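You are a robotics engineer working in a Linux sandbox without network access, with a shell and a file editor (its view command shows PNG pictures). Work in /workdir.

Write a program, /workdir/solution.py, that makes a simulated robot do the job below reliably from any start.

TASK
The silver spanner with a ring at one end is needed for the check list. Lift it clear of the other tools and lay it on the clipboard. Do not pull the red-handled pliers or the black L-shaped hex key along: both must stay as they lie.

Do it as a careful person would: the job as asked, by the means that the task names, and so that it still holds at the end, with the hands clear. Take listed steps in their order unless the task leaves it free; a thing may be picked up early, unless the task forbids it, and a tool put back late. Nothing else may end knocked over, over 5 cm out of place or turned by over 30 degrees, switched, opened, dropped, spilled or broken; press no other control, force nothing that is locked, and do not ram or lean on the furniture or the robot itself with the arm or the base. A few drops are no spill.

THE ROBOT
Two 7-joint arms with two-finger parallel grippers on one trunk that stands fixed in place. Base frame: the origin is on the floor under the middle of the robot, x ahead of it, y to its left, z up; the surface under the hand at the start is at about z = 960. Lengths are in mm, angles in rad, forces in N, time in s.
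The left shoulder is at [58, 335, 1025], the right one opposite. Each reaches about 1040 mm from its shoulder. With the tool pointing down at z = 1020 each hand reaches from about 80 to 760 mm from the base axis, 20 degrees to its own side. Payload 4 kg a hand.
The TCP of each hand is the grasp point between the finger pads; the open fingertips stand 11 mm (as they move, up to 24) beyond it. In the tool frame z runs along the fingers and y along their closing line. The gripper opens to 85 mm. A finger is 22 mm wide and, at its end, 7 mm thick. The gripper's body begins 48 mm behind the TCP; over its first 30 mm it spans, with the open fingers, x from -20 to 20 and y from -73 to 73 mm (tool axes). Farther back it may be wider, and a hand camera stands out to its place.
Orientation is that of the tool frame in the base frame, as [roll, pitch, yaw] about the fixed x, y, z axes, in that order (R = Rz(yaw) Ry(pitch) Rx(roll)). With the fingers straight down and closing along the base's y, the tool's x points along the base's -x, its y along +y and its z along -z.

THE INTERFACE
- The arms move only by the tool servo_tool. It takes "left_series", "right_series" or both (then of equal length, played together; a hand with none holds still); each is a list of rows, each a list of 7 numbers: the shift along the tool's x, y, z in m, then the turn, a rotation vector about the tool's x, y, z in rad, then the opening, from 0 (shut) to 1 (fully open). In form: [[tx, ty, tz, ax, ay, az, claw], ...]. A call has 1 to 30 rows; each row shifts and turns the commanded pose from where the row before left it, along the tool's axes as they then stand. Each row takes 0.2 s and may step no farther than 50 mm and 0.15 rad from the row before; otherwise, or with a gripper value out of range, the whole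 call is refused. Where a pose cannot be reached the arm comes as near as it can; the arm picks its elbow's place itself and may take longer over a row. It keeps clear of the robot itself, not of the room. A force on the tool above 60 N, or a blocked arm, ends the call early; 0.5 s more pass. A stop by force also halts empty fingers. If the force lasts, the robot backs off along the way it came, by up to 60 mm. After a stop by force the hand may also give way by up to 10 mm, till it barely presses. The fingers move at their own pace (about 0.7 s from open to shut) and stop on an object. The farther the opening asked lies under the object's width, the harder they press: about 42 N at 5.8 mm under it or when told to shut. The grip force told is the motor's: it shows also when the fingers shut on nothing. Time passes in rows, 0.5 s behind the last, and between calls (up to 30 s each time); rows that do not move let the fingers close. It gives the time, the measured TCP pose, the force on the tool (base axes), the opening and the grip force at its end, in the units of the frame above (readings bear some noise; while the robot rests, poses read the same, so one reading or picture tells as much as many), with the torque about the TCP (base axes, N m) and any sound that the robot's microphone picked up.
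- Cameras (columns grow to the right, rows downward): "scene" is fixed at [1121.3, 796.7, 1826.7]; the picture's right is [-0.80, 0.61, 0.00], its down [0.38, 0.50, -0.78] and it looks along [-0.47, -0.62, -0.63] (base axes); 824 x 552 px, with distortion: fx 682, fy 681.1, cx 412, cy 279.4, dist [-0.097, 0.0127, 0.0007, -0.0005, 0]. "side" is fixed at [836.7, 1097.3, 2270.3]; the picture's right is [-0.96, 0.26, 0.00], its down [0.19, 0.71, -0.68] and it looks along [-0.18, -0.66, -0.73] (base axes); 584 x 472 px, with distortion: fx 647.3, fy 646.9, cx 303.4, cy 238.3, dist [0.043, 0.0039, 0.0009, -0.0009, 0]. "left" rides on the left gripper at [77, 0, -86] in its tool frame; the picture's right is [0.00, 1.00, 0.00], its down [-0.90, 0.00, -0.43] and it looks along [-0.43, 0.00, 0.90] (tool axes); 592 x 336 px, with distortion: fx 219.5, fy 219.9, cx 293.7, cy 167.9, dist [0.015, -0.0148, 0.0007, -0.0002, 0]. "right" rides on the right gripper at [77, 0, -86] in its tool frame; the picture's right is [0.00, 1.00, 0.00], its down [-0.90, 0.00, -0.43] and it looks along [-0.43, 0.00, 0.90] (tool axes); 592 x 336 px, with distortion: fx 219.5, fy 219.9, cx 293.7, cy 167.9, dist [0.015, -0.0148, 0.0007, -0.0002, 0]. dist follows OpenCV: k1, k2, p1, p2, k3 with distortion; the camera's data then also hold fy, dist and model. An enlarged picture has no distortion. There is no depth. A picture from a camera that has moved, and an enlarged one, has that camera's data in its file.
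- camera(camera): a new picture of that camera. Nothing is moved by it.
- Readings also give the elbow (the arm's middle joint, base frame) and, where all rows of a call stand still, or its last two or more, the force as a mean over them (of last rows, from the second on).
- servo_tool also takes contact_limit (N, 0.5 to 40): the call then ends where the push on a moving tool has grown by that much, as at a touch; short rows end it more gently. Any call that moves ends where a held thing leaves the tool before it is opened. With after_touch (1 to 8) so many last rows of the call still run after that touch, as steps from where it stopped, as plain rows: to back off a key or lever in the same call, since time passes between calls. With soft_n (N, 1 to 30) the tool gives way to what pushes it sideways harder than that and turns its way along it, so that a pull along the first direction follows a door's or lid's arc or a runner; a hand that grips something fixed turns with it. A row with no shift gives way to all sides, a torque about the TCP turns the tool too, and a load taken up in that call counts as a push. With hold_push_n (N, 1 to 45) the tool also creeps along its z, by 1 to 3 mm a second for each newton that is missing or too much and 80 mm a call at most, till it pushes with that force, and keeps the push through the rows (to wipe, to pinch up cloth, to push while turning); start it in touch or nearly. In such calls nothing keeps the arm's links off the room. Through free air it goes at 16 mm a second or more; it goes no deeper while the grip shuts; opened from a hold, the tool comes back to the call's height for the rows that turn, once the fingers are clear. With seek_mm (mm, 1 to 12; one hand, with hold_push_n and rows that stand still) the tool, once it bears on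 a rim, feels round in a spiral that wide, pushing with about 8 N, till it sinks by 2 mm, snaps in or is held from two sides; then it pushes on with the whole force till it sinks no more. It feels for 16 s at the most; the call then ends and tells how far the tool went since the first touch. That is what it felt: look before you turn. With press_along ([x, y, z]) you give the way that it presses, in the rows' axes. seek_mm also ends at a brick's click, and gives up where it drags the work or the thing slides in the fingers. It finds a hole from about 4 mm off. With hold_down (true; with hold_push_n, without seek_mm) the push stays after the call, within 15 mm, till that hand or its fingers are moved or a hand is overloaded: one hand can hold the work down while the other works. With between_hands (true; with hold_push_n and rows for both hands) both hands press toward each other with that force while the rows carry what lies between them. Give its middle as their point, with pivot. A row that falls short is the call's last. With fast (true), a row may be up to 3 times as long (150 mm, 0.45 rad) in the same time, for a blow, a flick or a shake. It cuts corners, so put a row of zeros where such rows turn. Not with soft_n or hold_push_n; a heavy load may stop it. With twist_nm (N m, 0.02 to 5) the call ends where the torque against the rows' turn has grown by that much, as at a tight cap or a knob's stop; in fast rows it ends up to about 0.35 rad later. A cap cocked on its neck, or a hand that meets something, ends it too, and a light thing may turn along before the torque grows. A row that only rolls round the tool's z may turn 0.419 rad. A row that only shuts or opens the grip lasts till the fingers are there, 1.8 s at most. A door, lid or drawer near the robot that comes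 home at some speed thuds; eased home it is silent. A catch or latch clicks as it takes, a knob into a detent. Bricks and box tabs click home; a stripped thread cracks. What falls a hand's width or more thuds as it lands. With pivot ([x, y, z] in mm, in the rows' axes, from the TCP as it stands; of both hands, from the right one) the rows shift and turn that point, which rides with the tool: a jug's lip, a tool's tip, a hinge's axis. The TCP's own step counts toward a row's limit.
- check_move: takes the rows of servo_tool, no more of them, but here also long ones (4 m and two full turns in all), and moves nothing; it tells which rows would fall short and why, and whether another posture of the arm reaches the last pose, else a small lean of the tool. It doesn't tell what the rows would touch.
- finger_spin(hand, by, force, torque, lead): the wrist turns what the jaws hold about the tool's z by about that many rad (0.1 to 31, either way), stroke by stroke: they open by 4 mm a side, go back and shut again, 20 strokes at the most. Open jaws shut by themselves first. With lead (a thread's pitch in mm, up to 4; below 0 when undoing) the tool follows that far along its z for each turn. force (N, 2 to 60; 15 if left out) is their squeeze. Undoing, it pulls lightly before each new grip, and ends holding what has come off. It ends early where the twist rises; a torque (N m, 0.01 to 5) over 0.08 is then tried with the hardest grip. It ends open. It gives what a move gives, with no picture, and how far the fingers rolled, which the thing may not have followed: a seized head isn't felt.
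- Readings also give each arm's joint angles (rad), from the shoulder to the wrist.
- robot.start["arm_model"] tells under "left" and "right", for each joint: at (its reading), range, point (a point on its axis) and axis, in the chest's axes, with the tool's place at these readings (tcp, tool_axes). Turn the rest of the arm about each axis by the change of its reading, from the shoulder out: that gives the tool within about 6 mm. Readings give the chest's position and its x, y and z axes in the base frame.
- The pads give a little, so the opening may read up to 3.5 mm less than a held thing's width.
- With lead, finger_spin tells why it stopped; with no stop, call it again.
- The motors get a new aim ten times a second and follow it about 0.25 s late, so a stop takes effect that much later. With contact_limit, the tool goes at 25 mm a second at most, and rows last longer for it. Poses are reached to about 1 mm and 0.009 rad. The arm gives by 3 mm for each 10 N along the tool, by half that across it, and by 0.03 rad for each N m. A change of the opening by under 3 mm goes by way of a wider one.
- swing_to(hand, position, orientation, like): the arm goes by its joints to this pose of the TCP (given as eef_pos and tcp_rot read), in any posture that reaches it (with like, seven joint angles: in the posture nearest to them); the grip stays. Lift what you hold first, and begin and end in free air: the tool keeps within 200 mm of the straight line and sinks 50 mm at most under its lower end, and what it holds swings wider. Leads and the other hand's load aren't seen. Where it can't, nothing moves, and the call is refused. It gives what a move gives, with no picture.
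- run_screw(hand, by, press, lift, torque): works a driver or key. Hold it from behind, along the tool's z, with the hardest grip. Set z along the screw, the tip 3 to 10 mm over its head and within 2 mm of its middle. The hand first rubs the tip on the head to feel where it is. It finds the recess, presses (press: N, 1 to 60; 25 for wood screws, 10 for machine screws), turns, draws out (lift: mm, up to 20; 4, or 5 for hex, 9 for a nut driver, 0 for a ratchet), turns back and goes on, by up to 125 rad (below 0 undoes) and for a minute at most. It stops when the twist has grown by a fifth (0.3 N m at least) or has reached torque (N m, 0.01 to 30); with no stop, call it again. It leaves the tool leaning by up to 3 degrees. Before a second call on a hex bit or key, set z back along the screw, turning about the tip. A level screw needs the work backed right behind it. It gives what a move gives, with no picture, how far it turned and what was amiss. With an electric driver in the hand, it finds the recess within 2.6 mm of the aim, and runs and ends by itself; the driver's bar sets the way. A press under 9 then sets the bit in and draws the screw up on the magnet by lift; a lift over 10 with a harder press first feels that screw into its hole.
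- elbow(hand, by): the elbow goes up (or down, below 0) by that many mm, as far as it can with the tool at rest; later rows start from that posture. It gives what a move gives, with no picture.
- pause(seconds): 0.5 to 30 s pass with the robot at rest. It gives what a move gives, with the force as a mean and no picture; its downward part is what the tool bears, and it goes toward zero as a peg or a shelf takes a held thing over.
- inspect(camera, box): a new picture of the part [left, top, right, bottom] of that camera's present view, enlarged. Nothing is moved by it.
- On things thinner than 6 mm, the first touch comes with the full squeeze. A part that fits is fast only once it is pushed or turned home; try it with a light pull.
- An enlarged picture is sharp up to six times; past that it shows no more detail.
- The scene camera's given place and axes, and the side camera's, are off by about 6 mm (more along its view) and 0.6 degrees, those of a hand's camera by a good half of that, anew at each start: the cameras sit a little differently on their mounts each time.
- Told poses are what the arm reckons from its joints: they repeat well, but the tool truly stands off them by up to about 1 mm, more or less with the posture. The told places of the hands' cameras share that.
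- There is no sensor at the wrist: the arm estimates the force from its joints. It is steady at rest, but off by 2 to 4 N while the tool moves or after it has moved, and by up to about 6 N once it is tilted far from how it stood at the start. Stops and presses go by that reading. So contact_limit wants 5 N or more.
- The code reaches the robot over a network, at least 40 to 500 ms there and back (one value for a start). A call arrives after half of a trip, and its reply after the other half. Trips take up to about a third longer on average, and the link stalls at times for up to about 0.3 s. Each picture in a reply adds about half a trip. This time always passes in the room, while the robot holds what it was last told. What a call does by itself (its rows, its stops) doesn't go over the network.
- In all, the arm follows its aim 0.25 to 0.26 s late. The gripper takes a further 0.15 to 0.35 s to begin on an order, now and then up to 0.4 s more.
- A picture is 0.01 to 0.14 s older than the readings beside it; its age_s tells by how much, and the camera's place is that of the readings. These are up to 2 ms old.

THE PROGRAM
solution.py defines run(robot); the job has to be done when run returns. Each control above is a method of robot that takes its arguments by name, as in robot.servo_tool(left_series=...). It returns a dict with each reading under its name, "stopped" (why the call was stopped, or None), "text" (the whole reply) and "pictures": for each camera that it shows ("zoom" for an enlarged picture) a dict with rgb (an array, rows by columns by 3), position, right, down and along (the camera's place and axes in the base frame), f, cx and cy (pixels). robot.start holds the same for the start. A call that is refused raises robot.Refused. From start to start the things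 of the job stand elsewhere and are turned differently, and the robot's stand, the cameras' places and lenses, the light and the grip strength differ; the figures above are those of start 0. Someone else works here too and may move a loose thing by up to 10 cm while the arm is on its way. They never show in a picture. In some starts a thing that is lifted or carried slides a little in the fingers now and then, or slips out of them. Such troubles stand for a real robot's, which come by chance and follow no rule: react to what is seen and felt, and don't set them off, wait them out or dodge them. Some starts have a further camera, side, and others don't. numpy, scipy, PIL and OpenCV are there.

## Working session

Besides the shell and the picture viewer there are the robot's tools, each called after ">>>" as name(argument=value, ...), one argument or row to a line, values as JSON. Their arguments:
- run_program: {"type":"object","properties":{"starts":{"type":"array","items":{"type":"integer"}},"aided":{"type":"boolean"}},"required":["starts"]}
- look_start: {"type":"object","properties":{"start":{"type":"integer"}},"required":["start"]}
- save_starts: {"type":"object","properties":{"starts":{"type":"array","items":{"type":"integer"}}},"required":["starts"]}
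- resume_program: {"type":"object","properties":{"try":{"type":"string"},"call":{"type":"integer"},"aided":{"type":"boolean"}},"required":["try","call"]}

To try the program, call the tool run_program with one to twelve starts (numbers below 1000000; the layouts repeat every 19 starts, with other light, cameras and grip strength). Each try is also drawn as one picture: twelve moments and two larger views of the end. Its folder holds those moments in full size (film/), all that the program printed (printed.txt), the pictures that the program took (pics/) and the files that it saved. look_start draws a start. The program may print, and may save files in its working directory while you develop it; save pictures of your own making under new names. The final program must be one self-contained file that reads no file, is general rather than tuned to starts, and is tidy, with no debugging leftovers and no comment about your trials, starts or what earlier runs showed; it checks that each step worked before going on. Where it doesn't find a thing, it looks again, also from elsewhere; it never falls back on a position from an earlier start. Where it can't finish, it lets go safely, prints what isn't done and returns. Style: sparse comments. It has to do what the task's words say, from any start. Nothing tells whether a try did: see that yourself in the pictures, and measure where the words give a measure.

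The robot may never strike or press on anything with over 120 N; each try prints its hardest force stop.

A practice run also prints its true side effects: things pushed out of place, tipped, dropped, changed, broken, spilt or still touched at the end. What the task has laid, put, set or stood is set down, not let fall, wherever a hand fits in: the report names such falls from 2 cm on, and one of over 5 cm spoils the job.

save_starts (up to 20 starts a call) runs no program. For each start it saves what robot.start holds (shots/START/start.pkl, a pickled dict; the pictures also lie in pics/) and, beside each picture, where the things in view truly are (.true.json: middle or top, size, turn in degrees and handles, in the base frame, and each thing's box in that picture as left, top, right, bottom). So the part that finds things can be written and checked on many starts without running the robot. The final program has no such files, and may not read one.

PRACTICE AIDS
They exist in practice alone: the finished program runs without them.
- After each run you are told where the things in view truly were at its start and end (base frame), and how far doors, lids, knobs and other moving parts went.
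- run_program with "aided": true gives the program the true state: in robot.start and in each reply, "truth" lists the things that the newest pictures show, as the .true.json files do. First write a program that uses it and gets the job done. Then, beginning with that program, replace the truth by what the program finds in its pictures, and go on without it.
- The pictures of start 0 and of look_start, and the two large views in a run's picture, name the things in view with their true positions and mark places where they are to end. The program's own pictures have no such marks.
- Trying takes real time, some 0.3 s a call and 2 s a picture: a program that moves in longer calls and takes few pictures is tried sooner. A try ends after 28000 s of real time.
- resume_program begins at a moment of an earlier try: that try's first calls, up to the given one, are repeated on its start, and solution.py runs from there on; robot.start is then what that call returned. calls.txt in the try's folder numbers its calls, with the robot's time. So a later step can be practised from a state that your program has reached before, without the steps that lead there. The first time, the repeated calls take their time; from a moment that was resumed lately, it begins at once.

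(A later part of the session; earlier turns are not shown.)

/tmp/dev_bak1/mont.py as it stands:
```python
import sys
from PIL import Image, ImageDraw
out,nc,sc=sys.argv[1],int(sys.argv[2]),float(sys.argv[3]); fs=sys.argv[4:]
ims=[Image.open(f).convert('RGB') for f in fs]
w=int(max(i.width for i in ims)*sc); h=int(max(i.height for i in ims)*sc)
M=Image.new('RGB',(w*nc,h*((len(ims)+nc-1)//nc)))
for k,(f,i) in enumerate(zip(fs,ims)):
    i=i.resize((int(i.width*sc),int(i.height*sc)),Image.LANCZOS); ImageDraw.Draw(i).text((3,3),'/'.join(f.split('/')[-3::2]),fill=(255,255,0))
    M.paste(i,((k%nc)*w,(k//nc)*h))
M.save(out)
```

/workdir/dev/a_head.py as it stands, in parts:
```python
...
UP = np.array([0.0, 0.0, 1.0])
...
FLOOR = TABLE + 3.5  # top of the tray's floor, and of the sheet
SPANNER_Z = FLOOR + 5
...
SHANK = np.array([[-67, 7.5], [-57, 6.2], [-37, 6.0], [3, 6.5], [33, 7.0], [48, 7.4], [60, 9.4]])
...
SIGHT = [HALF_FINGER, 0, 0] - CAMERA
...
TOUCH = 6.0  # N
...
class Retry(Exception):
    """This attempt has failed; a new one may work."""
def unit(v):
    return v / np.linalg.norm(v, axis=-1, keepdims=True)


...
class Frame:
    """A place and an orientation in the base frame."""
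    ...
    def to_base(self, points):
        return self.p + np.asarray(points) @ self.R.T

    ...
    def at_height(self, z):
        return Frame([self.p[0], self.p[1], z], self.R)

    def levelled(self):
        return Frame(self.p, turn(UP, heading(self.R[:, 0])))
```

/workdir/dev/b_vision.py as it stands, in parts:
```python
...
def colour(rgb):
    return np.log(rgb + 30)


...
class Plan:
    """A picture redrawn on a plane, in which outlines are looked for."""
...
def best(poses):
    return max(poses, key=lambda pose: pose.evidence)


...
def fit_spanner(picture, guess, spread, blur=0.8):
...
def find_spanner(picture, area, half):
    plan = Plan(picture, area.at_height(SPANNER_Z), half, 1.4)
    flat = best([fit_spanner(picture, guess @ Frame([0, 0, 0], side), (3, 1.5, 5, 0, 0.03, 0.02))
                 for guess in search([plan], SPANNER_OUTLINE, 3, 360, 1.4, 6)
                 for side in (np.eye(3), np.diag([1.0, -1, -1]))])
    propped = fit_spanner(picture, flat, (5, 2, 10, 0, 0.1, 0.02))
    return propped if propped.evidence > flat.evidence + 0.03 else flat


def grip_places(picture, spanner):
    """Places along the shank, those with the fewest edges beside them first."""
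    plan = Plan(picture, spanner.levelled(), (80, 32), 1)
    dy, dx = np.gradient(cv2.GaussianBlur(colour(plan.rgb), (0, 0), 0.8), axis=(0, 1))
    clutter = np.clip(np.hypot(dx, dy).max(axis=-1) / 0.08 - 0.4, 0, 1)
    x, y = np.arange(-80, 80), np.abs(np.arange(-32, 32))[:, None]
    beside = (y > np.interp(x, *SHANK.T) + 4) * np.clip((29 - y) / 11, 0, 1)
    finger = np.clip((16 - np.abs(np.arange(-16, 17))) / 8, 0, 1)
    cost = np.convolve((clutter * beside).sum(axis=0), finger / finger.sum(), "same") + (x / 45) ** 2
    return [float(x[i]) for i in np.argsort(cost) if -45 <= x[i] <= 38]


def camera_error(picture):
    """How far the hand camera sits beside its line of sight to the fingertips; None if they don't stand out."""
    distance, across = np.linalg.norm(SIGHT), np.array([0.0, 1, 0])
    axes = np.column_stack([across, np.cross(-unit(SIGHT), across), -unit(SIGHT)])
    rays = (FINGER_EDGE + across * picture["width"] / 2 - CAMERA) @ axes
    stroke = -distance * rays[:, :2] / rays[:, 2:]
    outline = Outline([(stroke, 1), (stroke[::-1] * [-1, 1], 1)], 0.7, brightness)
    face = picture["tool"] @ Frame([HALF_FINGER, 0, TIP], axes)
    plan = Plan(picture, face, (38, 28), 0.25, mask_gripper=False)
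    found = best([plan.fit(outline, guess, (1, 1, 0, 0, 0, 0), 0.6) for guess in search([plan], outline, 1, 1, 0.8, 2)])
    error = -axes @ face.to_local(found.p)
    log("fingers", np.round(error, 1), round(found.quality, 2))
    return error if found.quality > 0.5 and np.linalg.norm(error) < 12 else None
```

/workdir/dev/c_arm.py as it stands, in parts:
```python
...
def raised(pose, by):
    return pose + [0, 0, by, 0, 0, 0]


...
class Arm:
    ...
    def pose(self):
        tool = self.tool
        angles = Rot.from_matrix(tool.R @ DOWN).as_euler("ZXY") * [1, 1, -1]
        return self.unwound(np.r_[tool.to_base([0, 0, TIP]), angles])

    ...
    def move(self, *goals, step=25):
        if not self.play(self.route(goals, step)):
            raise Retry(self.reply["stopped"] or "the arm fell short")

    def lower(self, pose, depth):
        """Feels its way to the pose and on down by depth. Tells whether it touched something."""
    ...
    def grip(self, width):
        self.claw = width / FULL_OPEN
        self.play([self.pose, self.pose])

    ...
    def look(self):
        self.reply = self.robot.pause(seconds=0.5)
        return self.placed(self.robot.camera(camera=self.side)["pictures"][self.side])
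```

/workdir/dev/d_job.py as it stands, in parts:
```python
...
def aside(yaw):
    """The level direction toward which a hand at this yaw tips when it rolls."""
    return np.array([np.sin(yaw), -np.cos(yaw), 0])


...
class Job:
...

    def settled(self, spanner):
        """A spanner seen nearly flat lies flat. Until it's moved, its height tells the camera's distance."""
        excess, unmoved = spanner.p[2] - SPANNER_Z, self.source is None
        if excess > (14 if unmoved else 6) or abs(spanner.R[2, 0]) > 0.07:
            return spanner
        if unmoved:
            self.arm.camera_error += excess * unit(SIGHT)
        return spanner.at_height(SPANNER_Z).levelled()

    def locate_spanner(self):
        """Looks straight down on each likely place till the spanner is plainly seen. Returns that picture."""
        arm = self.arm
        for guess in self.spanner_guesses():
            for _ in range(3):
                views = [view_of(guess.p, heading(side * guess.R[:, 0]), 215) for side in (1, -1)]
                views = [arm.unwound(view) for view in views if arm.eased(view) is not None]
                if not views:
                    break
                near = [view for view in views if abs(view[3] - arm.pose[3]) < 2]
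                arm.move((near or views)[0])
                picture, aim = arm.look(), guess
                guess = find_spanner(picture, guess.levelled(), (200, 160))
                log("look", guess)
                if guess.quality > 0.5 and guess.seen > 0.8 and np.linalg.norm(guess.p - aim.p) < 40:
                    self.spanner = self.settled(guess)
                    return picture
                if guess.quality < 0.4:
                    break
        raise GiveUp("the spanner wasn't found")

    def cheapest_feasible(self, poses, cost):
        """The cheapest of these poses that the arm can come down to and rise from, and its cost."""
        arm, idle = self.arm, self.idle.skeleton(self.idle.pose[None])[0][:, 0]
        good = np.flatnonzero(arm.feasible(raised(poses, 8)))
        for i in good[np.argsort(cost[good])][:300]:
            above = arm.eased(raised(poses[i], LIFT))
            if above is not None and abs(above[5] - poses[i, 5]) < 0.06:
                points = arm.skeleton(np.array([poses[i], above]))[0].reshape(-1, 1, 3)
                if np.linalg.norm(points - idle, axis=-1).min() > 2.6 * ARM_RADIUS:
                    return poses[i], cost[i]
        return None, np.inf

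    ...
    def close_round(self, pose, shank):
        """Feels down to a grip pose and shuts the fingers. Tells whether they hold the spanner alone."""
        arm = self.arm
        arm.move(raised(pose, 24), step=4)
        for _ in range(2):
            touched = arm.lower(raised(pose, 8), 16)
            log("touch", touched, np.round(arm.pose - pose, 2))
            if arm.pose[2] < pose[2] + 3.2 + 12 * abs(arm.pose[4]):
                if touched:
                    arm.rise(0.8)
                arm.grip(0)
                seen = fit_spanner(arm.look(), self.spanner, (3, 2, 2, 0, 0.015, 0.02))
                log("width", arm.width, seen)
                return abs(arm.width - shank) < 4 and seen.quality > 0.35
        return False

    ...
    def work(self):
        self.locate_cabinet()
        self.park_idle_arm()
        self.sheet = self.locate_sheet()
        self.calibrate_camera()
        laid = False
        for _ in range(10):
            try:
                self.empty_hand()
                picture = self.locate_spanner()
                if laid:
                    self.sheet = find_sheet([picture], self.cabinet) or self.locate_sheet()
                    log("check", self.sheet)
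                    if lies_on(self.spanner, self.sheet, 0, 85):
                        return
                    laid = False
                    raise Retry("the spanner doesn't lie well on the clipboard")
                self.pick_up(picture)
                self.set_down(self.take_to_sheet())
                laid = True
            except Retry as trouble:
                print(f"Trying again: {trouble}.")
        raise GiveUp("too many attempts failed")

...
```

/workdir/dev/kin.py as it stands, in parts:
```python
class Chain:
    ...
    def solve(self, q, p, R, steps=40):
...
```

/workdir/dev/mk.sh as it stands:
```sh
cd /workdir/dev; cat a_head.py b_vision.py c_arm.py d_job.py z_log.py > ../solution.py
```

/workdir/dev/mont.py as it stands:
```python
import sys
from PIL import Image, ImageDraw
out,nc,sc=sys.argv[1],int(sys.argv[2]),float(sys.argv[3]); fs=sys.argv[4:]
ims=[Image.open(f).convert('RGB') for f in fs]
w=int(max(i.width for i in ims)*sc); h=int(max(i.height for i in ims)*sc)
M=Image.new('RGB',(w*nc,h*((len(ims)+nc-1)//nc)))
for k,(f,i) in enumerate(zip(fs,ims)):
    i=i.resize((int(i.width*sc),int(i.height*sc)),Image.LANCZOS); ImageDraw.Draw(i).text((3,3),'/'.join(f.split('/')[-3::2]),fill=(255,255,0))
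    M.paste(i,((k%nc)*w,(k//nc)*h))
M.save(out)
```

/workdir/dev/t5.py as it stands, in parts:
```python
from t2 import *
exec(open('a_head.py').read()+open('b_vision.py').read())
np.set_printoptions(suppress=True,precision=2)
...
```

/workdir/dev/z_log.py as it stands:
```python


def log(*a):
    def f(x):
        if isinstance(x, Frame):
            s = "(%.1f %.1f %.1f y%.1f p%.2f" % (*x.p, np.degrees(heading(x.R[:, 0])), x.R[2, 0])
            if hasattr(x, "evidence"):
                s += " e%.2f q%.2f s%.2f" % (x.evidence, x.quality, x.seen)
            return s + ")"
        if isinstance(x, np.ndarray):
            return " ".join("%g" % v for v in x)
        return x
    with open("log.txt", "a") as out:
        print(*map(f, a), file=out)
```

View /tmp/m.png

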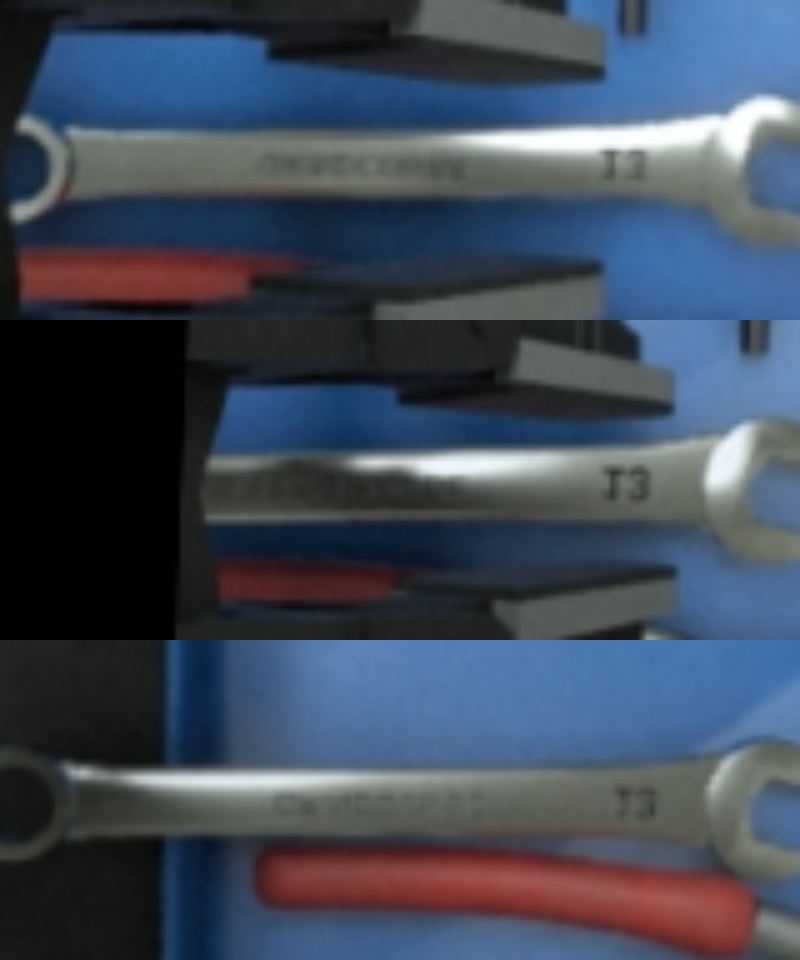

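```bash
cd /workdir/dev && python3 - <<'E'
s=open('b_vision.py').read()
a=s.index("def grip_places(")
b=s.index("def camera_error(")
s=s[:a]+'''def triangulate(pictures, spanners):
    """The spanner's pose from where its two ends show in several pictures."""
    ends = []
    for x in (-75, 75):
        rays = [unit(spanner.to_base([x, 0, 0]) - p["position"]) for p, spanner in zip(pictures, spanners)]
        flatten = [np.eye(3) - np.outer(ray, ray) for ray in rays]
        ends.append(np.linalg.solve(sum(flatten), sum(m @ p["position"] for m, p in zip(flatten, pictures))))
    along = unit(ends[1] - ends[0])
    across = unit(np.cross(UP, along)) * np.sign(spanners[0].R[2, 2])
    return Frame(np.mean(ends, axis=0), np.column_stack([along, across, np.cross(along, across)]))


def grip_places(picture, spanner):
    """Places along the shank, those with the fewest edges beside them first."""
    plan = Plan(picture, spanner.levelled(), (80, 32), 1)
    x, y = np.arange(-80, 80), np.abs(np.arange(-32, 32))[:, None]
    dy, dx = np.abs(np.gradient(cv2.GaussianBlur(colour(plan.rgb), (0, 0), 0.8), axis=(0, 1))).max(axis=-1)
    # Tools alongside matter less where the shank is propped up above them.
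    low = np.clip((FLOOR + 24 - spanner.p[2] - x * spanner.R[2, 0]) / 12, 0.4, 1)
    clutter = np.maximum(np.clip(dx / 0.08 - 0.4, 0, 1), low * np.clip(dy / 0.08 - 0.4, 0, 1))
    beside = (y > np.interp(x, *SHANK.T) + 4) * np.clip((29 - y) / 11, 0, 1)
    finger = np.clip((16 - np.abs(np.arange(-16, 17))) / 8, 0, 1)
    cost = np.convolve((clutter * beside).sum(axis=0), finger / finger.sum(), "same") + (x / 45) ** 2
    log("clutter", np.round(cost[20:131:10], 1))
    return [float(x[i]) for i in np.argsort(cost) if -57 <= x[i] <= 42]


'''+s[b:]
s=s.replace('''    flat = best([fit_spanner(picture, guess @ Frame([0, 0, 0], side), (3, 1.5, 5, 0, 0.03, 0.02))''','''    flat = best([fit_spanner(picture, guess @ Frame([0, 0, 0], side), (3, 1.5, 5, 0, 0.03, 0.02))''')
open('b_vision.py','w').write(s)

s=open('d_job.py').read()
a=s.index("    def settled(self, spanner):")
b=s.index("    def locate_spanner(")
s=s[:a]+s[b:]
s=s.replace("self.spanner = self.settled(guess)","self.spanner = guess")
s=s.replace('''    def cheapest_feasible(''','''    def measure_height(self, picture):
        """Gets the spanner's height and tilt from this picture and a second one from beside it."""
        arm, first = self.arm, self.spanner
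        across = aside(arm.pose[3])
        arm.move(arm.pose + np.r_[across * np.copysign(60, across @ (arm.shoulder - first.p)), 0, 0, 0])
        other = arm.look()
        second = find_spanner(other, first.levelled(), (130, 60))
        spanner = triangulate([picture, other], [first, second])
        log("stereo", second, spanner)
        excess, tilt = spanner.p[2] - SPANNER_Z, abs(spanner.R[2, 0])
        if second.quality < 0.45 or first.R[:, 0] @ second.R[:, 0] < 0.9 or not -15 < excess < 40:
            raise Retry("the spanner isn't where it was")
        if self.source is None and excess < 14 and tilt < 0.06:
            # It still lies flat in the tray, so the excess is the camera's own error.
            arm.camera_error += excess * unit(SIGHT)
            excess = 0
        self.spanner = spanner.at_height(SPANNER_Z).levelled() if abs(excess) < 3 and tilt < 0.06 else spanner

    def cheapest_feasible(''')
s=s.replace('''        arm = self.arm
        place = min(grip_places(picture, self.spanner), key=lambda x: sum(
            np.linalg.norm(self.spanner.to_base([x, 0, 0]) - failed) < 8 for failed in self.failed_places))''','''        arm = self.arm
        self.measure_height(picture)
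        place = min(grip_places(picture, self.spanner), key=lambda x: sum(
            np.linalg.norm(self.spanner.to_base([x, 0, 0]) - failed) < 12 for failed in self.failed_places))''')
s=s.replace("touched = arm.lower(raised(pose, 8), 16)","touched = arm.lower(raised(pose, 8), 14)")
s=s.replace("pose[2] + 3.2 + 12","pose[2] + 2.6 + 12")
s=s.replace("for _ in range(10):\n            try:","for _ in range(16):\n            try:")
open('d_job.py','w').write(s)
E
cat > y_drop.py <<'E'


_take = Job.take_to_sheet
def _dropping(self):
    """Practice only: lets the spanner fall part of the way along."""
    if not hasattr(self, "drops"):
        seed = int(abs(self.robot.start["left_eef_pos"][0] * 10 + self.robot.start["right_eef_pos"][1] * 70 + self.sheet.p[0] * 100))
        rng = np.random.default_rng(seed)
        self.drops = list(rng.uniform(10, 75, 3))
    if not self.drops:
        return _take(self)
    d, arm = self.drops.pop(), self.arm
    along = self.spanner.levelled().R[:, 0]
    along = along * np.sign(along @ (self.sheet.p - arm.pose[:3]))
    arm.move(arm.pose + np.r_[along * d, 0, 0, 0], step=15)
    arm.grip(arm.width + 8)
    c = self.robot.camera(camera=arm.side)
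    log("DROP", d, [(x["centre"], x.get("tilt"), x.get("foot_top_z")) for x in c.get("truth", []) if x["name"] == "spanner"])
    raise Retry("test drop")
Job.take_to_sheet = _dropping
E
cat > mkdrop.sh <<'E'
cd /workdir/dev; cat a_head.py b_vision.py c_arm.py d_job.py y_drop.py z_log.py > ../solution.py
E
cat > lg.sh <<'E'
for d in "$@"; do echo "=== $d"; sed 's/stopped in row/row/; s/(left hand)://; s/the force on the tool changed by as mu[a-z ]*/TOUCH /' $d/log.txt | grep -E "${F:-.}" | cut -c1-200; done
E
sh mkdrop.sh; cd ..; python3 -c "import solution"
```

```text
(no output)
```

>>> run_program(
  starts=[21,3,10,4],
  aided=true,
)

```text
start 21: the program ran to its end; ended at 170 s after 105 calls; force stops 0; side effects: none; picture: runs/015_start21/film.png
truly, at the start (base frame, mm): spanner middle [487.0, 8.0, 968.0], turned -135.0 degrees; clipboard middle [734.0, 235.0, 969.0], turned 33.0 degrees; pliers middle [513.0, -19.0, 972.0], turned -135.0 degrees; hex key middle [455.0, 40.0, 966.0], turned -135.0 degrees; blue carry tray middle [488.0, 8.0, 972.0], turned -135.0 degrees; green parts bin middle [575.0, -94.0, 1413.0], turned -135.0 degrees; top tool cabinet drawer middle [531.0, 176.0, 872.0], slid to 0.0 (shut 0.0, open 375.0); blue barrel cap middle [696.0, 63.0, 1369.0], turned 135.0 degrees; second tool cabinet drawer middle [531.0, 176.0, 779.0], slid to 0.0 (shut 0.0, open 375.0); blue barrel cap middle [734.0, 25.0, 1369.0], turned 135.0 degrees
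truly, at the end (base frame, mm): spanner middle [539.0, 55.0, 988.0], turned -135.0 degrees; clipboard middle [734.0, 235.0, 969.0], turned 33.0 degrees; pliers middle [513.0, -19.0, 972.0], turned -135.0 degrees; hex key middle [455.0, 40.0, 966.0], turned -135.0 degrees; blue carry tray middle [487.0, 8.0, 972.0], turned -135.0 degrees; top tool cabinet drawer middle [531.0, 176.0, 872.0], slid to 0.0 (shut 0.0, open 375.0); blue barrel cap middle [696.0, 63.0, 1369.0], turned 135.0 degrees; second tool cabinet drawer middle [531.0, 176.0, 779.0], slid to 0.0 (shut 0.0, open 375.0); green parts bin middle [575.0, -94.0, 1413.0], turned -135.0 degrees
truly, parts that move: top tool cabinet drawer slides from 0 (shut) to 375 (open) mm: 0 at the start, 0 to 0 on the way, 0 at the end; second tool cabinet drawer slides from 0 (shut) to 375 (open) mm: 0 at the start, 0 to 0 on the way, 0 at the end; third tool cabinet drawer slides from 0 (shut) to 375 (open) mm: 0 at the start, 0 to 0 on the way, 0 at the end; fourth tool cabinet drawer slides from 0 (shut) to 375 (open) mm: 0 at the start, 0 to 0 on the way, 0 at the end
Trying again: test drop.
Trying again: stopped in row 7 (left hand): the held thing left the tool; the commanded pose is now the measured one.
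Not done, the spanner isn't known to lie on the clipboard: the spanner wasn't found.

start 3: the program ran to its end; ended at 376 s after 251 calls; force stops 0; side effects: none; picture: runs/015_start3/film.png
truly, at the start (base frame, mm): spanner middle [411.0, 84.0, 968.0], turned -135.0 degrees; clipboard middle [665.0, 254.0, 969.0], turned 135.0 degrees; pliers middle [436.0, 57.0, 972.0], turned -135.0 degrees; hex key middle [379.0, 116.0, 966.0], turned -135.0 degrees; blue carry tray middle [411.0, 84.0, 972.0], turned -135.0 degrees; green parts bin middle [575.0, -94.0, 1413.0], turned -135.0 degrees; top tool cabinet drawer middle [531.0, 176.0, 872.0], slid to 0.0 (shut 0.0, open 375.0); blue barrel cap middle [734.0, 25.0, 1369.0], turned 135.0 degrees; black parts bin middle [730.0, 62.0, 1413.0], turned -135.0 degrees; second tool cabinet drawer middle [531.0, 176.0, 779.0], slid to 0.0 (shut 0.0, open 375.0)
truly, at the end (base frame, mm): spanner middle [667.0, 259.0, 968.0], turned -130.0 degrees; clipboard middle [665.0, 254.0, 969.0], turned 135.0 degrees; pliers middle [436.0, 57.0, 972.0], turned -135.0 degrees; hex key middle [379.0, 116.0, 966.0], turned -135.0 degrees; blue carry tray middle [411.0, 84.0, 972.0], turned -135.0 degrees; top tool cabinet drawer middle [531.0, 176.0, 872.0], slid to 0.0 (shut 0.0, open 375.0); green parts bin middle [575.0, -94.0, 1413.0], turned -135.0 degrees; second tool cabinet drawer middle [531.0, 176.0, 779.0], slid to 0.0 (shut 0.0, open 375.0)
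truly, parts that move: top tool cabinet drawer slides from 0 (shut) to 375 (open) mm: 0 at the start, 0 to 0 on the way, 0 at the end; second tool cabinet drawer slides from 0 (shut) to 375 (open) mm: 0 at the start, 0 to 0 on the way, 0 at the end; third tool cabinet drawer slides from 0 (shut) to 375 (open) mm: 0 at the start, 0 to 0 on the way, 0 at the end; fourth tool cabinet drawer slides from 0 (shut) to 375 (open) mm: 0 at the start, 0 to 0 on the way, 0 at the end
Trying again: test drop.
Trying again: test drop.
Trying again: test drop.
Trying again: the spanner slipped out of the fingers.
Trying again: stopped in row 11 (left hand): the held thing left the tool; the commanded pose is now the measured one.
Trying again: the spanner slipped out of the fingers.
The spanner lies on the clipboard.

start 10: the program ran to its end; ended at 301 s after 180 calls; force stops 0; side effects: none; picture: runs/015_start10/film.png
truly, at the start (base frame, mm): spanner middle [494.0, 1.0, 968.0], turned -135.0 degrees; clipboard middle [695.0, 209.0, 969.0], turned -164.0 degrees; pliers middle [520.0, -26.0, 972.0], turned -135.0 degrees; hex key middle [462.0, 33.0, 966.0], turned -135.0 degrees; blue carry tray middle [495.0, 1.0, 972.0], turned -135.0 degrees; green parts bin middle [575.0, -94.0, 1413.0], turned -135.0 degrees; top tool cabinet drawer middle [531.0, 176.0, 872.0], slid to 0.0 (shut 0.0, open 375.0); second tool cabinet drawer middle [531.0, 176.0, 779.0], slid to 0.0 (shut 0.0, open 375.0); black parts bin middle [730.0, 62.0, 1413.0], turned -135.0 degrees
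truly, at the end (base frame, mm): spanner middle [692.0, 208.0, 968.0], turned -134.0 degrees; clipboard middle [695.0, 209.0, 969.0], turned -164.0 degrees; pliers middle [522.0, -28.0, 972.0], turned -134.0 degrees; hex key middle [464.0, 30.0, 966.0], turned -134.0 degrees; top tool cabinet drawer middle [531.0, 176.0, 872.0], slid to 0.0 (shut 0.0, open 375.0); blue carry tray middle [496.0, -1.0, 972.0], turned -135.0 degrees; green parts bin middle [575.0, -94.0, 1413.0], turned -135.0 degrees; second tool cabinet drawer middle [531.0, 176.0, 779.0], slid to 0.0 (shut 0.0, open 375.0)
truly, parts that move: top tool cabinet drawer slides from 0 (shut) to 375 (open) mm: 0 at the start, 0 to 0 on the way, 0 at the end; second tool cabinet drawer slides from 0 (shut) to 375 (open) mm: 0 at the start, 0 to 0 on the way, 0 at the end; third tool cabinet drawer slides from 0 (shut) to 375 (open) mm: 0 at the start, 0 to 0 on the way, 0 at the end; fourth tool cabinet drawer slides from 0 (shut) to 375 (open) mm: 0 at the start, 0 to 0 on the way, 0 at the end
Trying again: test drop.
Trying again: test drop.
Trying again: test drop.
Trying again: stopped in row 18 (left hand): the held thing left the tool; the commanded pose is now the measured one.
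Trying again: the fingers didn't get round the spanner alone.
The spanner lies on the clipboard.

start 4: the program ran to its end; ended at 380 s after 211 calls; force stops 0; side effects: none; picture: runs/015_start4/film.png
truly, at the start (base frame, mm): spanner middle [768.0, -293.0, 968.0], turned -45.0 degrees; clipboard middle [642.0, 37.0, 969.0], turned -40.0 degrees; pliers middle [795.0, -267.0, 972.0], turned -45.0 degrees; hex key middle [736.0, -325.0, 966.0], turned -45.0 degrees; blue parts bin middle [631.0, 179.0, 1413.0], turned -45.0 degrees
truly, at the end (base frame, mm): spanner middle [638.0, 26.0, 968.0], turned -74.0 degrees; clipboard middle [642.0, 37.0, 969.0], turned -40.0 degrees; pliers middle [795.0, -267.0, 972.0], turned -45.0 degrees; hex key middle [736.0, -325.0, 966.0], turned -45.0 degrees
truly, parts that move: top tool cabinet drawer slides from 0 (shut) to 375 (open) mm: 0 at the start, 0 to 0 on the way, 0 at the end; second tool cabinet drawer slides from 0 (shut) to 375 (open) mm: 0 at the start, 0 to 0 on the way, 0 at the end; third tool cabinet drawer slides from 0 (shut) to 375 (open) mm: 0 at the start, 0 to 0 on the way, 0 at the end; fourth tool cabinet drawer slides from 0 (shut) to 375 (open) mm: 0 at the start, 0 to 0 on the way, 0 at the end
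Trying again: test drop.
Trying again: test drop.
Trying again: test drop.
The spanner lies on the clipboard.
```

```bash
cd /workdir/runs; F='DROP|stereo|plan|touch|width|guess|down|left the' sh ../dev/lg.sh 015_start3 015_start10 015_start4 | cut -c1-140; sh ../dev/lg.sh 015_start21 | tail -24
```

```text
=== 015_start3
guess (408.9 81.5 968.1 y-135.6 p-0.01 e0.46 q0.66 s1.00)
stereo (409.2 85.1 968.2 y-135.4 p0.01 e0.54 q0.78 s0.94) (409.9 85.2 966.9 y-135.6 p0.02)
plan 1 0 0 place 30.0
touch True 0.32 -0.11 0.5 0 -0 -0
width 14.8 (409.0 84.2 968.3 y-135.4 p0.01 e0.29 q0.81 s0.48)
DROP 48.95338135548771 [([445.0, 118.0, 980.0], 9, [962.0, 998.0])]
guess (440.4 114.7 968.7 y-133.0 p-0.03 e0.51 q0.71 s1.00)
guess (445.9 117.4 986.0 y-133.6 p-0.05 e0.65 q0.85 s1.00)
guess (424.0 97.5 961.4 y-133.6 p-0.10 e0.42 q0.73 s0.80)
stereo (446.3 114.0 964.8 y-136.8 p0.04 e0.38 q0.68 s0.79) (438.1 114.0 986.9 y-133.2 p-0.22)
plan 1 0 0 place -4.0
touch False -0.02 -0.1 -6.04 -0.01 0 -0
width 14.1 (441.2 116.8 986.9 y-132.8 p-0.21 e0.30 q0.80 s0.49)
DROP 42.07380755363162 [([473.0, 148.0, 986.0], 13, [962.0, 1009.0])]
stereo (475.8 143.5 967.6 y-137.0 p-0.02 e0.39 q0.71 s0.75) (468.2 146.0 990.9 y-133.1 p-0.25)
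plan 1 0 0 place -32.0
touch False -0.13 0.05 -6.4 -0 -0.01 -0
width 13.1 (470.8 147.5 988.2 y-133.4 p-0.24 e0.31 q0.75 s0.56)
DROP 16.546785349217075 [([492.0, 171.0, 984.0], 10, [963.0, 1004.0])]
stereo (490.0 168.7 983.3 y-134.3 p0.12 e0.45 q0.72 s0.86) (490.4 170.9 987.1 y-135.3 p0.17)
plan 1 0 0 place -1.0
touch False -0.44 -0.1 -5.2 -0 0 -0.01
width 13.7 (489.9 171.0 987.5 y-135.0 p0.16 e0.35 q0.81 s0.57)
stereo (487.0 162.0 980.1 y-128.0 p0.02 e0.41 q0.70 s0.82) (487.2 166.6 988.5 y-130.3 p0.14)
plan 1 0 0 place -6.0
touch False 0.13 0.63 -5.89 0.01 -0 0.01
width 13.7 (487.9 167.6 987.0 y-129.7 p0.16 e0.35 q0.79 s0.59)
stop row 11  the held thing left the tool; the commanded  20 False -0.9 0.5 0
stereo (522.2 212.1 979.0 y-128.2 p0.03 e0.42 q0.68 s0.87) (523.3 214.7 981.4 y-129.8 p0.12)
plan 1 0 0 place -20.0
touch False -0.23 -0.08 -6.28 0 -0 -0
width 13.1 (524.5 214.5 981.6 y-129.9 p0.11 e0.33 q0.85 s0.50)
stereo (524.8 214.8 978.7 y-128.9 p0.02 e0.41 q0.68 s0.85) (525.2 217.0 981.8 y-130.1 p0.09)
plan 1 0 0 place -19.0
touch False -0.11 -0.59 -5.76 0 -0 -0.01
width 13.1 (527.0 217.3 979.8 y-129.9 p0.09 e0.34 q0.82 s0.55)
down True -0.16 0.16 0.78 -0 0 -0 13.1
=== 015_start10
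guess (496.4 3.2 963.4 y-135.0 p-0.07 e0.58 q0.78 s1.00)
stereo (495.7 -0.4 961.9 y-135.6 p-0.02 e0.63 q0.83 s1.00) (495.5 -0.4 962.2 y-135.5 p-0.02)
plan 1 0.03 0.52 place 30.0
touch True -0.08 0.12 0.45 0 0 0
width 14.4 (495.9 -1.0 969.0 y-137.0 p-0.00 e0.15 q0.57 s0.40)
DROP 22.961291428978914 [([507.0, 10.0, 978.0], 8, [962.0, 995.0])]
stereo (511.0 10.0 973.3 y-140.0 p0.01 e0.60 q0.80 s1.00) (506.9 10.0 979.0 y-136.7 p-0.12)
plan 1 0 0.61 place 42.0
touch False -0.04 -0.06 -4.89 0 0 0.01
width 16.4 (508.0 9.5 979.1 y-137.6 p-0.12 e0.12 q0.57 s0.33)
DROP 31.718113781884675 [([529.0, 28.0, 979.0], 9, [962.0, 997.0])]
stereo (532.1 28.7 975.4 y-140.5 p-0.02 e0.56 q0.81 s0.92) (528.3 28.3 979.8 y-137.1 p-0.14)
plan 1 0.03 0.61 place -21.0
touch True 1.61 0.54 -1.22 -0 -0 -0
width 13.2 (528.9 26.0 978.9 y-139.1 p-0.15 e0.31 q0.69 s0.63)
DROP 51.81132366297571 [([562.0, 55.0, 985.0], 13, [961.0, 1008.0])]
stereo (568.3 54.1 977.4 y-145.4 p-0.01 e0.48 q0.73 s0.90) (562.1 54.2 984.5 y-140.0 p-0.19)
plan -1 0 0.7 place -33.0
touch False 0.29 1.26 -6.27 0 0 0
width 12.8 (563.7 57.7 985.1 y-139.6 p-0.19 e0.16 q0.67 s0.34)
stop row 18  the held thing left the tool; the commanded  18 True 0.7 0.8 0
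stereo (694.6 165.5 966.6 y-135.0 p-0.02 e0.50 q0.70 s1.00) (694.7 164.5 965.0 y-134.0 p-0.06)
plan -1 0 0.61 place 7.0
touch True -0.26 -0.94 3.91 0 -0 0.01
touch True 0.32 0.58 3.76 -0 -0 -0
stereo (695.3 165.4 966.9 y-135.2 p-0.01 e0.43 q0.63 s1.00) (694.8 164.7 966.5 y-134.2 p-0.05)
plan -1 0 0.61 place 18.0
touch True -0.26 -0.59 0.3 -0 0 0.01
width 14.0 (697.7 162.8 968.6 y-132.4 p-0.01 e0.27 q0.64 s0.61)
down True 0.82 -0.08 0.04 -0 -0 0 14.0
=== 015_start4
guess (768.5 -293.1 965.6 y-45.6 p-0.02 e0.48 q0.68 s1.00)
stereo (767.4 -292.9 967.3 y-45.7 p0.01 e0.52 q0.77 s0.90) (767.6 -293.3 967.5 y-45.6 p0.00)
plan 1 0 0.35 place 29.0
touch True 0.1 -0.23 0.17 0 0 -0
width 14.4 (769.1 -292.0 968.0 y-47.5 p0.00 e0.22 q0.72 s0.42)
DROP 28.466877977020072 [([749.0, -273.0, 979.0], 8, [962.0, 996.0])]
guess (751.6 -276.5 965.5 y-44.9 p-0.06 e0.50 q0.70 s1.00)
guess (747.2 -270.7 983.0 y-45.1 p-0.03 e0.65 q0.85 s1.00)
guess (764.4 -288.4 961.8 y-45.5 p-0.11 e0.47 q0.85 s0.71)
stereo (747.1 -271.1 979.6 y-47.4 p-0.01 e0.46 q0.77 s0.80) (749.1 -273.6 980.3 y-45.2 p-0.15)
plan 1 0 0.17 place -22.0
touch False 0.44 0.24 -6.66 -0.01 -0 0
width 13.2 (749.1 -273.6 980.0 y-45.2 p-0.14 e0.28 q0.70 s0.56)
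DROP 35.35678245915155 [([724.0, -248.0, 981.0], 10, [962.0, 1001.0])]
guess (724.4 -250.2 965.0 y-44.2 p-0.04 e0.47 q0.67 s1.00)
guess (723.1 -246.0 986.5 y-43.6 p-0.09 e0.52 q0.72 s1.00)
guess (735.0 -259.0 967.3 y-44.5 p-0.14 e0.57 q0.77 s1.00)
guess (761.3 124.7 972.2 y-37.9 p0.02 e0.25 q0.48 s0.88)
guess (831.8 -244.0 966.0 y134.7 p-0.00 e0.18 q0.45 s0.72)
guess (728.7 -242.7 969.2 y-46.6 p-0.05 e0.54 q0.74 s1.00)
stereo (723.6 -241.8 976.2 y-50.1 p-0.04 e0.56 q0.76 s1.00) (723.4 -247.3 981.6 y-44.6 p-0.18)
plan -1 0 0 place -56.0
touch False 0.81 0.72 -6.26 0 -0 -0
width 14.8 (723.1 -249.0 981.3 y-45.8 p-0.18 e0.21 q0.81 s0.34)
DROP 53.564690889626114 [([680.0, -202.0, 983.0], 10, [963.0, 1002.0])]
stereo (683.0 -199.0 974.6 y-40.4 p0.02 e0.41 q0.61 s1.00) (677.0 -199.6 982.5 y-45.6 p0.18)
plan -1 0 0.17 place 0.0
touch False 0.65 -0.09 -6.62 0 -0 0.01
width 13.2 (678.3 -201.4 982.0 y-45.5 p0.18 e0.28 q0.80 s0.46)
down True 0.39 0.02 1.12 -0 -0 0 13.2
DROP 66.46482245313898 [([536.0, 53.0, 982.0], 10, [962.0, 1002.0])]
look (538.0 54.3 978.6 y-136.6 p-0.05 e0.54 q0.74 s1.00)
stereo (539.4 53.0 976.6 y-139.1 p-0.04 e0.55 q0.80 s0.92) (535.1 52.2 981.4 y-135.6 p-0.17)
clutter 1.8 1.6 8.3 14.1 11.7 6.2 5 6.4 7.8 8.6 8.6 8
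plan -1 0 0.7 place -52.0
refit (536.7 54.0 981.8 y-136.1 p-0.17 e0.44 q0.92 s0.60)
refit (537.3 53.3 981.8 y-135.6 p-0.17 e0.37 q0.90 s0.53)
touch False -0.05 0.98 -6.2 -0 -0 -0.01
width 15.3 (535.5 56.4 979.3 y-136.5 p-0.17 e0.25 q0.87 s0.38)
stop row 7  the held thing left the tool; the commanded p 7 True -0.5 -2 2
look (552.8 -32.3 963.5 y-136.3 p-0.00 e-0.05 q0.15 s1.00)
guess (526.1 -41.8 967.7 y36.1 p-0.02 e-0.07 q0.13 s1.00)
guess (532.6 -32.4 968.2 y-140.8 p0.03 e-0.05 q0.15 s1.00)
guess (631.6 347.6 972.4 y36.1 p-0.01 e0.22 q0.42 s1.00)
look (610.9 454.1 963.8 y45.5 p0.01 e0.31 q0.51 s1.00)
look (558.7 382.9 950.5 y46.9 p0.01 e0.08 q0.32 s0.70)
guess (827.5 125.1 973.0 y-145.8 p0.01 e0.14 q0.34 s1.00)
guess (676.5 113.9 967.4 y123.9 p-0.02 e0.29 q0.49 s1.00)
look (690.9 123.5 968.4 y123.7 p-0.00 e0.18 q0.38 s1.00)
guess (629.5 347.2 967.3 y-147.0 p0.01 e0.25 q0.47 s0.92)
look (569.9 407.1 970.4 y-132.6 p0.02 e0.32 q0.62 s0.76)
look (651.2 368.9 972.0 y-146.4 p-0.01 e0.25 q0.48 s0.88)
look (574.3 408.9 972.9 y-132.0 p0.04 e0.26 q0.52 s0.82)
guess (486.2 -57.7 965.0 y44.9 p-0.06 e0.07 q0.27 s1.00)
```

```bash
cd /workdir/runs/015_start21 && L=$(ls pics/*_left.png); python3 ../../dev/mont.py /tmp/m.png 3 0.9 $(echo "$L" | tail -12)
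```

```text
(no output)
```

View /tmp/m.png

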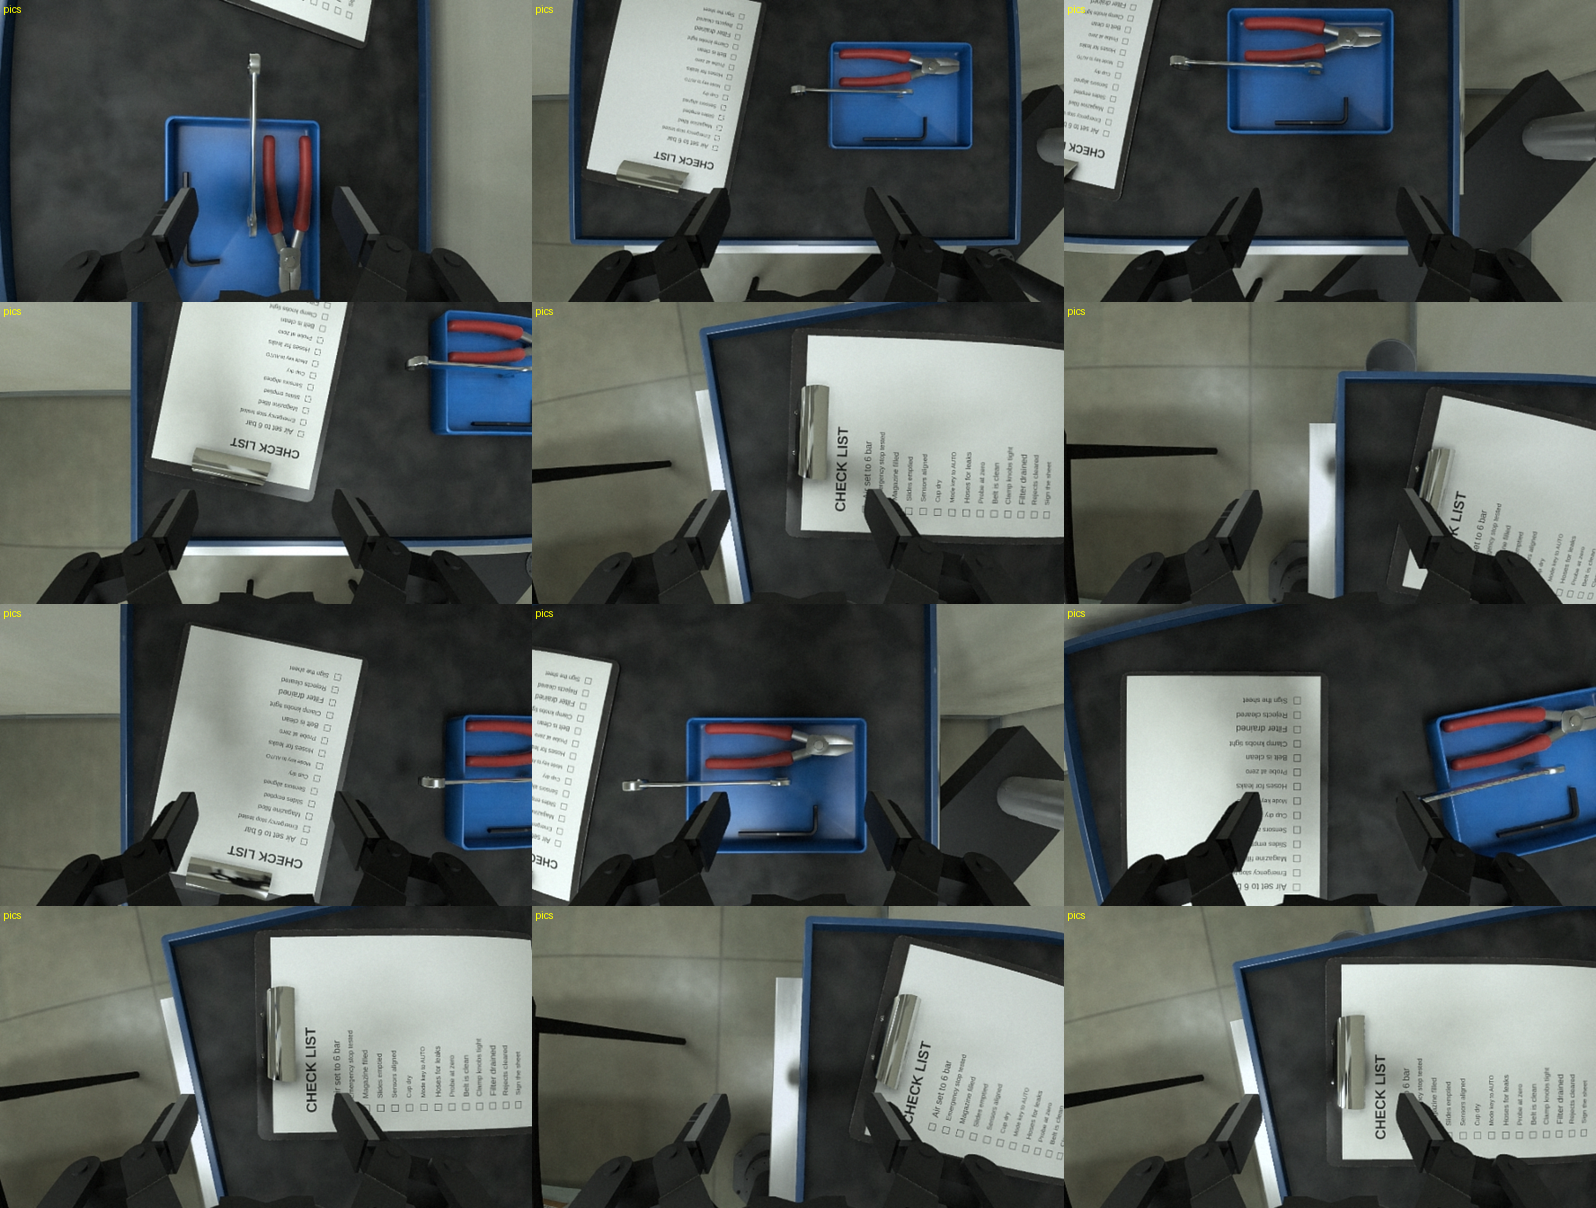

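```bash
cd /workdir/runs && sh ../dev/lg.sh 015_start4 | sed -n '14,50p' | grep -E 'look|guess|DROP'; sh ../dev/lg.sh 015_start3 | sed -n '14,30p' | grep -E 'look|guess|DROP'; cd 015_start4;  L=$(ls pics/*_left.png pics/*_right.png | sort); echo $L | sed 's/pics\///g; s/.png//g' | cut -c1-600;  python3 ../../dev/mont.py /tmp/m.png 3 0.9 $(echo "$L" | sed -n '15,20p')
```

```text
DROP 28.466877977020072 [([749.0, -273.0, 979.0], 8, [962.0, 996.0])]
look (707.5 -394.0 969.6 y134.8 p0.00 e0.34 q0.54 s1.00)
look (721.9 -403.8 913.6 y136.4 p-0.01 e0.08 q0.28 s1.00)
guess (751.6 -276.5 965.5 y-44.9 p-0.06 e0.50 q0.70 s1.00)
look (708.8 -395.6 968.9 y134.1 p0.02 e0.34 q0.54 s1.00)
look (729.8 -410.4 949.3 y133.2 p0.02 e-0.02 q0.18 s1.00)
guess (747.2 -270.7 983.0 y-45.1 p-0.03 e0.65 q0.85 s1.00)
look (707.9 -393.1 970.3 y133.8 p0.02 e0.35 q0.55 s1.00)
look (727.0 -406.8 957.8 y132.0 p0.02 e-0.06 q0.14 s1.00)
guess (764.4 -288.4 961.8 y-45.5 p-0.11 e0.47 q0.85 s0.71)
look (746.2 -270.6 980.8 y-45.2 p-0.02 e0.42 q0.62 s1.00)
DROP 35.35678245915155 [([724.0, -248.0, 981.0], 10, [962.0, 1001.0])]
look (695.9 -381.0 970.6 y135.0 p-0.01 e0.35 q0.59 s0.91)
look (720.7 -400.9 969.9 y132.7 p-0.01 e-0.17 q0.03 s1.00)
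guess (724.4 -250.2 965.0 y-44.2 p-0.04 e0.47 q0.67 s1.00)
look (699.4 -383.5 971.6 y134.3 p0.01 e0.35 q0.59 s0.91)
look (714.8 -396.3 929.9 y134.0 p-0.04 e0.05 q0.25 s1.00)
guess (723.1 -246.0 986.5 y-43.6 p-0.09 e0.52 q0.72 s1.00)
look (697.7 -381.9 971.1 y134.4 p0.01 e0.36 q0.59 s0.91)
look (713.4 -394.8 917.7 y134.3 p0.02 e0.08 q0.28 s1.00)
guess (735.0 -259.0 967.3 y-44.5 p-0.14 e0.57 q0.77 s1.00)
look (707.5 -392.6 970.2 y134.1 p0.02 e0.36 q0.59 s0.91)
look (724.2 -405.2 926.2 y133.5 p-0.04 e0.04 q0.24 s1.00)
guess (761.3 124.7 972.2 y-37.9 p0.02 e0.25 q0.48 s0.88)
look (777.6 193.7 970.1 y-45.5 p0.03 e0.11 q0.33 s0.89)
guess (831.8 -244.0 966.0 y134.7 p-0.00 e0.18 q0.45 s0.72)
DROP 48.95338135548771 [([445.0, 118.0, 980.0], 9, [962.0, 998.0])]
look (331.7 130.5 974.5 y45.4 p0.00 e0.36 q0.59 s0.91)
look (372.8 154.6 970.7 y-143.9 p0.01 e-0.12 q0.08 s1.00)
guess (440.4 114.7 968.7 y-133.0 p-0.03 e0.51 q0.71 s1.00)
look (341.1 140.9 972.7 y-135.9 p-0.00 e0.34 q0.54 s1.00)
look (248.7 211.9 943.6 y90.7 p-0.06 e0.28 q0.48 s1.00)
look (275.7 176.6 969.6 y44.1 p0.00 e0.32 q0.52 s1.00)
guess (445.9 117.4 986.0 y-133.6 p-0.05 e0.65 q0.85 s1.00)
look (328.2 127.5 974.2 y45.3 p0.01 e0.35 q0.60 s0.89)
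look (245.6 180.1 951.6 y88.8 p0.00 e0.20 q0.40 s1.00)
guess (424.0 97.5 961.4 y-133.6 p-0.10 e0.42 q0.73 s0.80)
look (443.8 118.7 982.8 y-133.9 p-0.12 e0.52 q0.72 s1.00)
000_left 000_right 004_right 009_right 015_right 021_right 025_right 029_right 034_right 037_right 045_right 049_right 052_right 058_right 062_right 068_right 072_right 076_right 080_right 084_right 087_right 091_right 095_right 098_right 103_right 106_right 112_right 116_right 119_right 125_right 129_right 134_right 138_right 141_right 145_right 148_right 152_right 155_right 159_right 162_right 166_right 169_right 174_right 177_right 181_right 184_right 188_right 192_right 197_right 201_right 204_right 208_right 211_right 215_right 219_right 222_right 228_right 231_right 234_right 246_right
```

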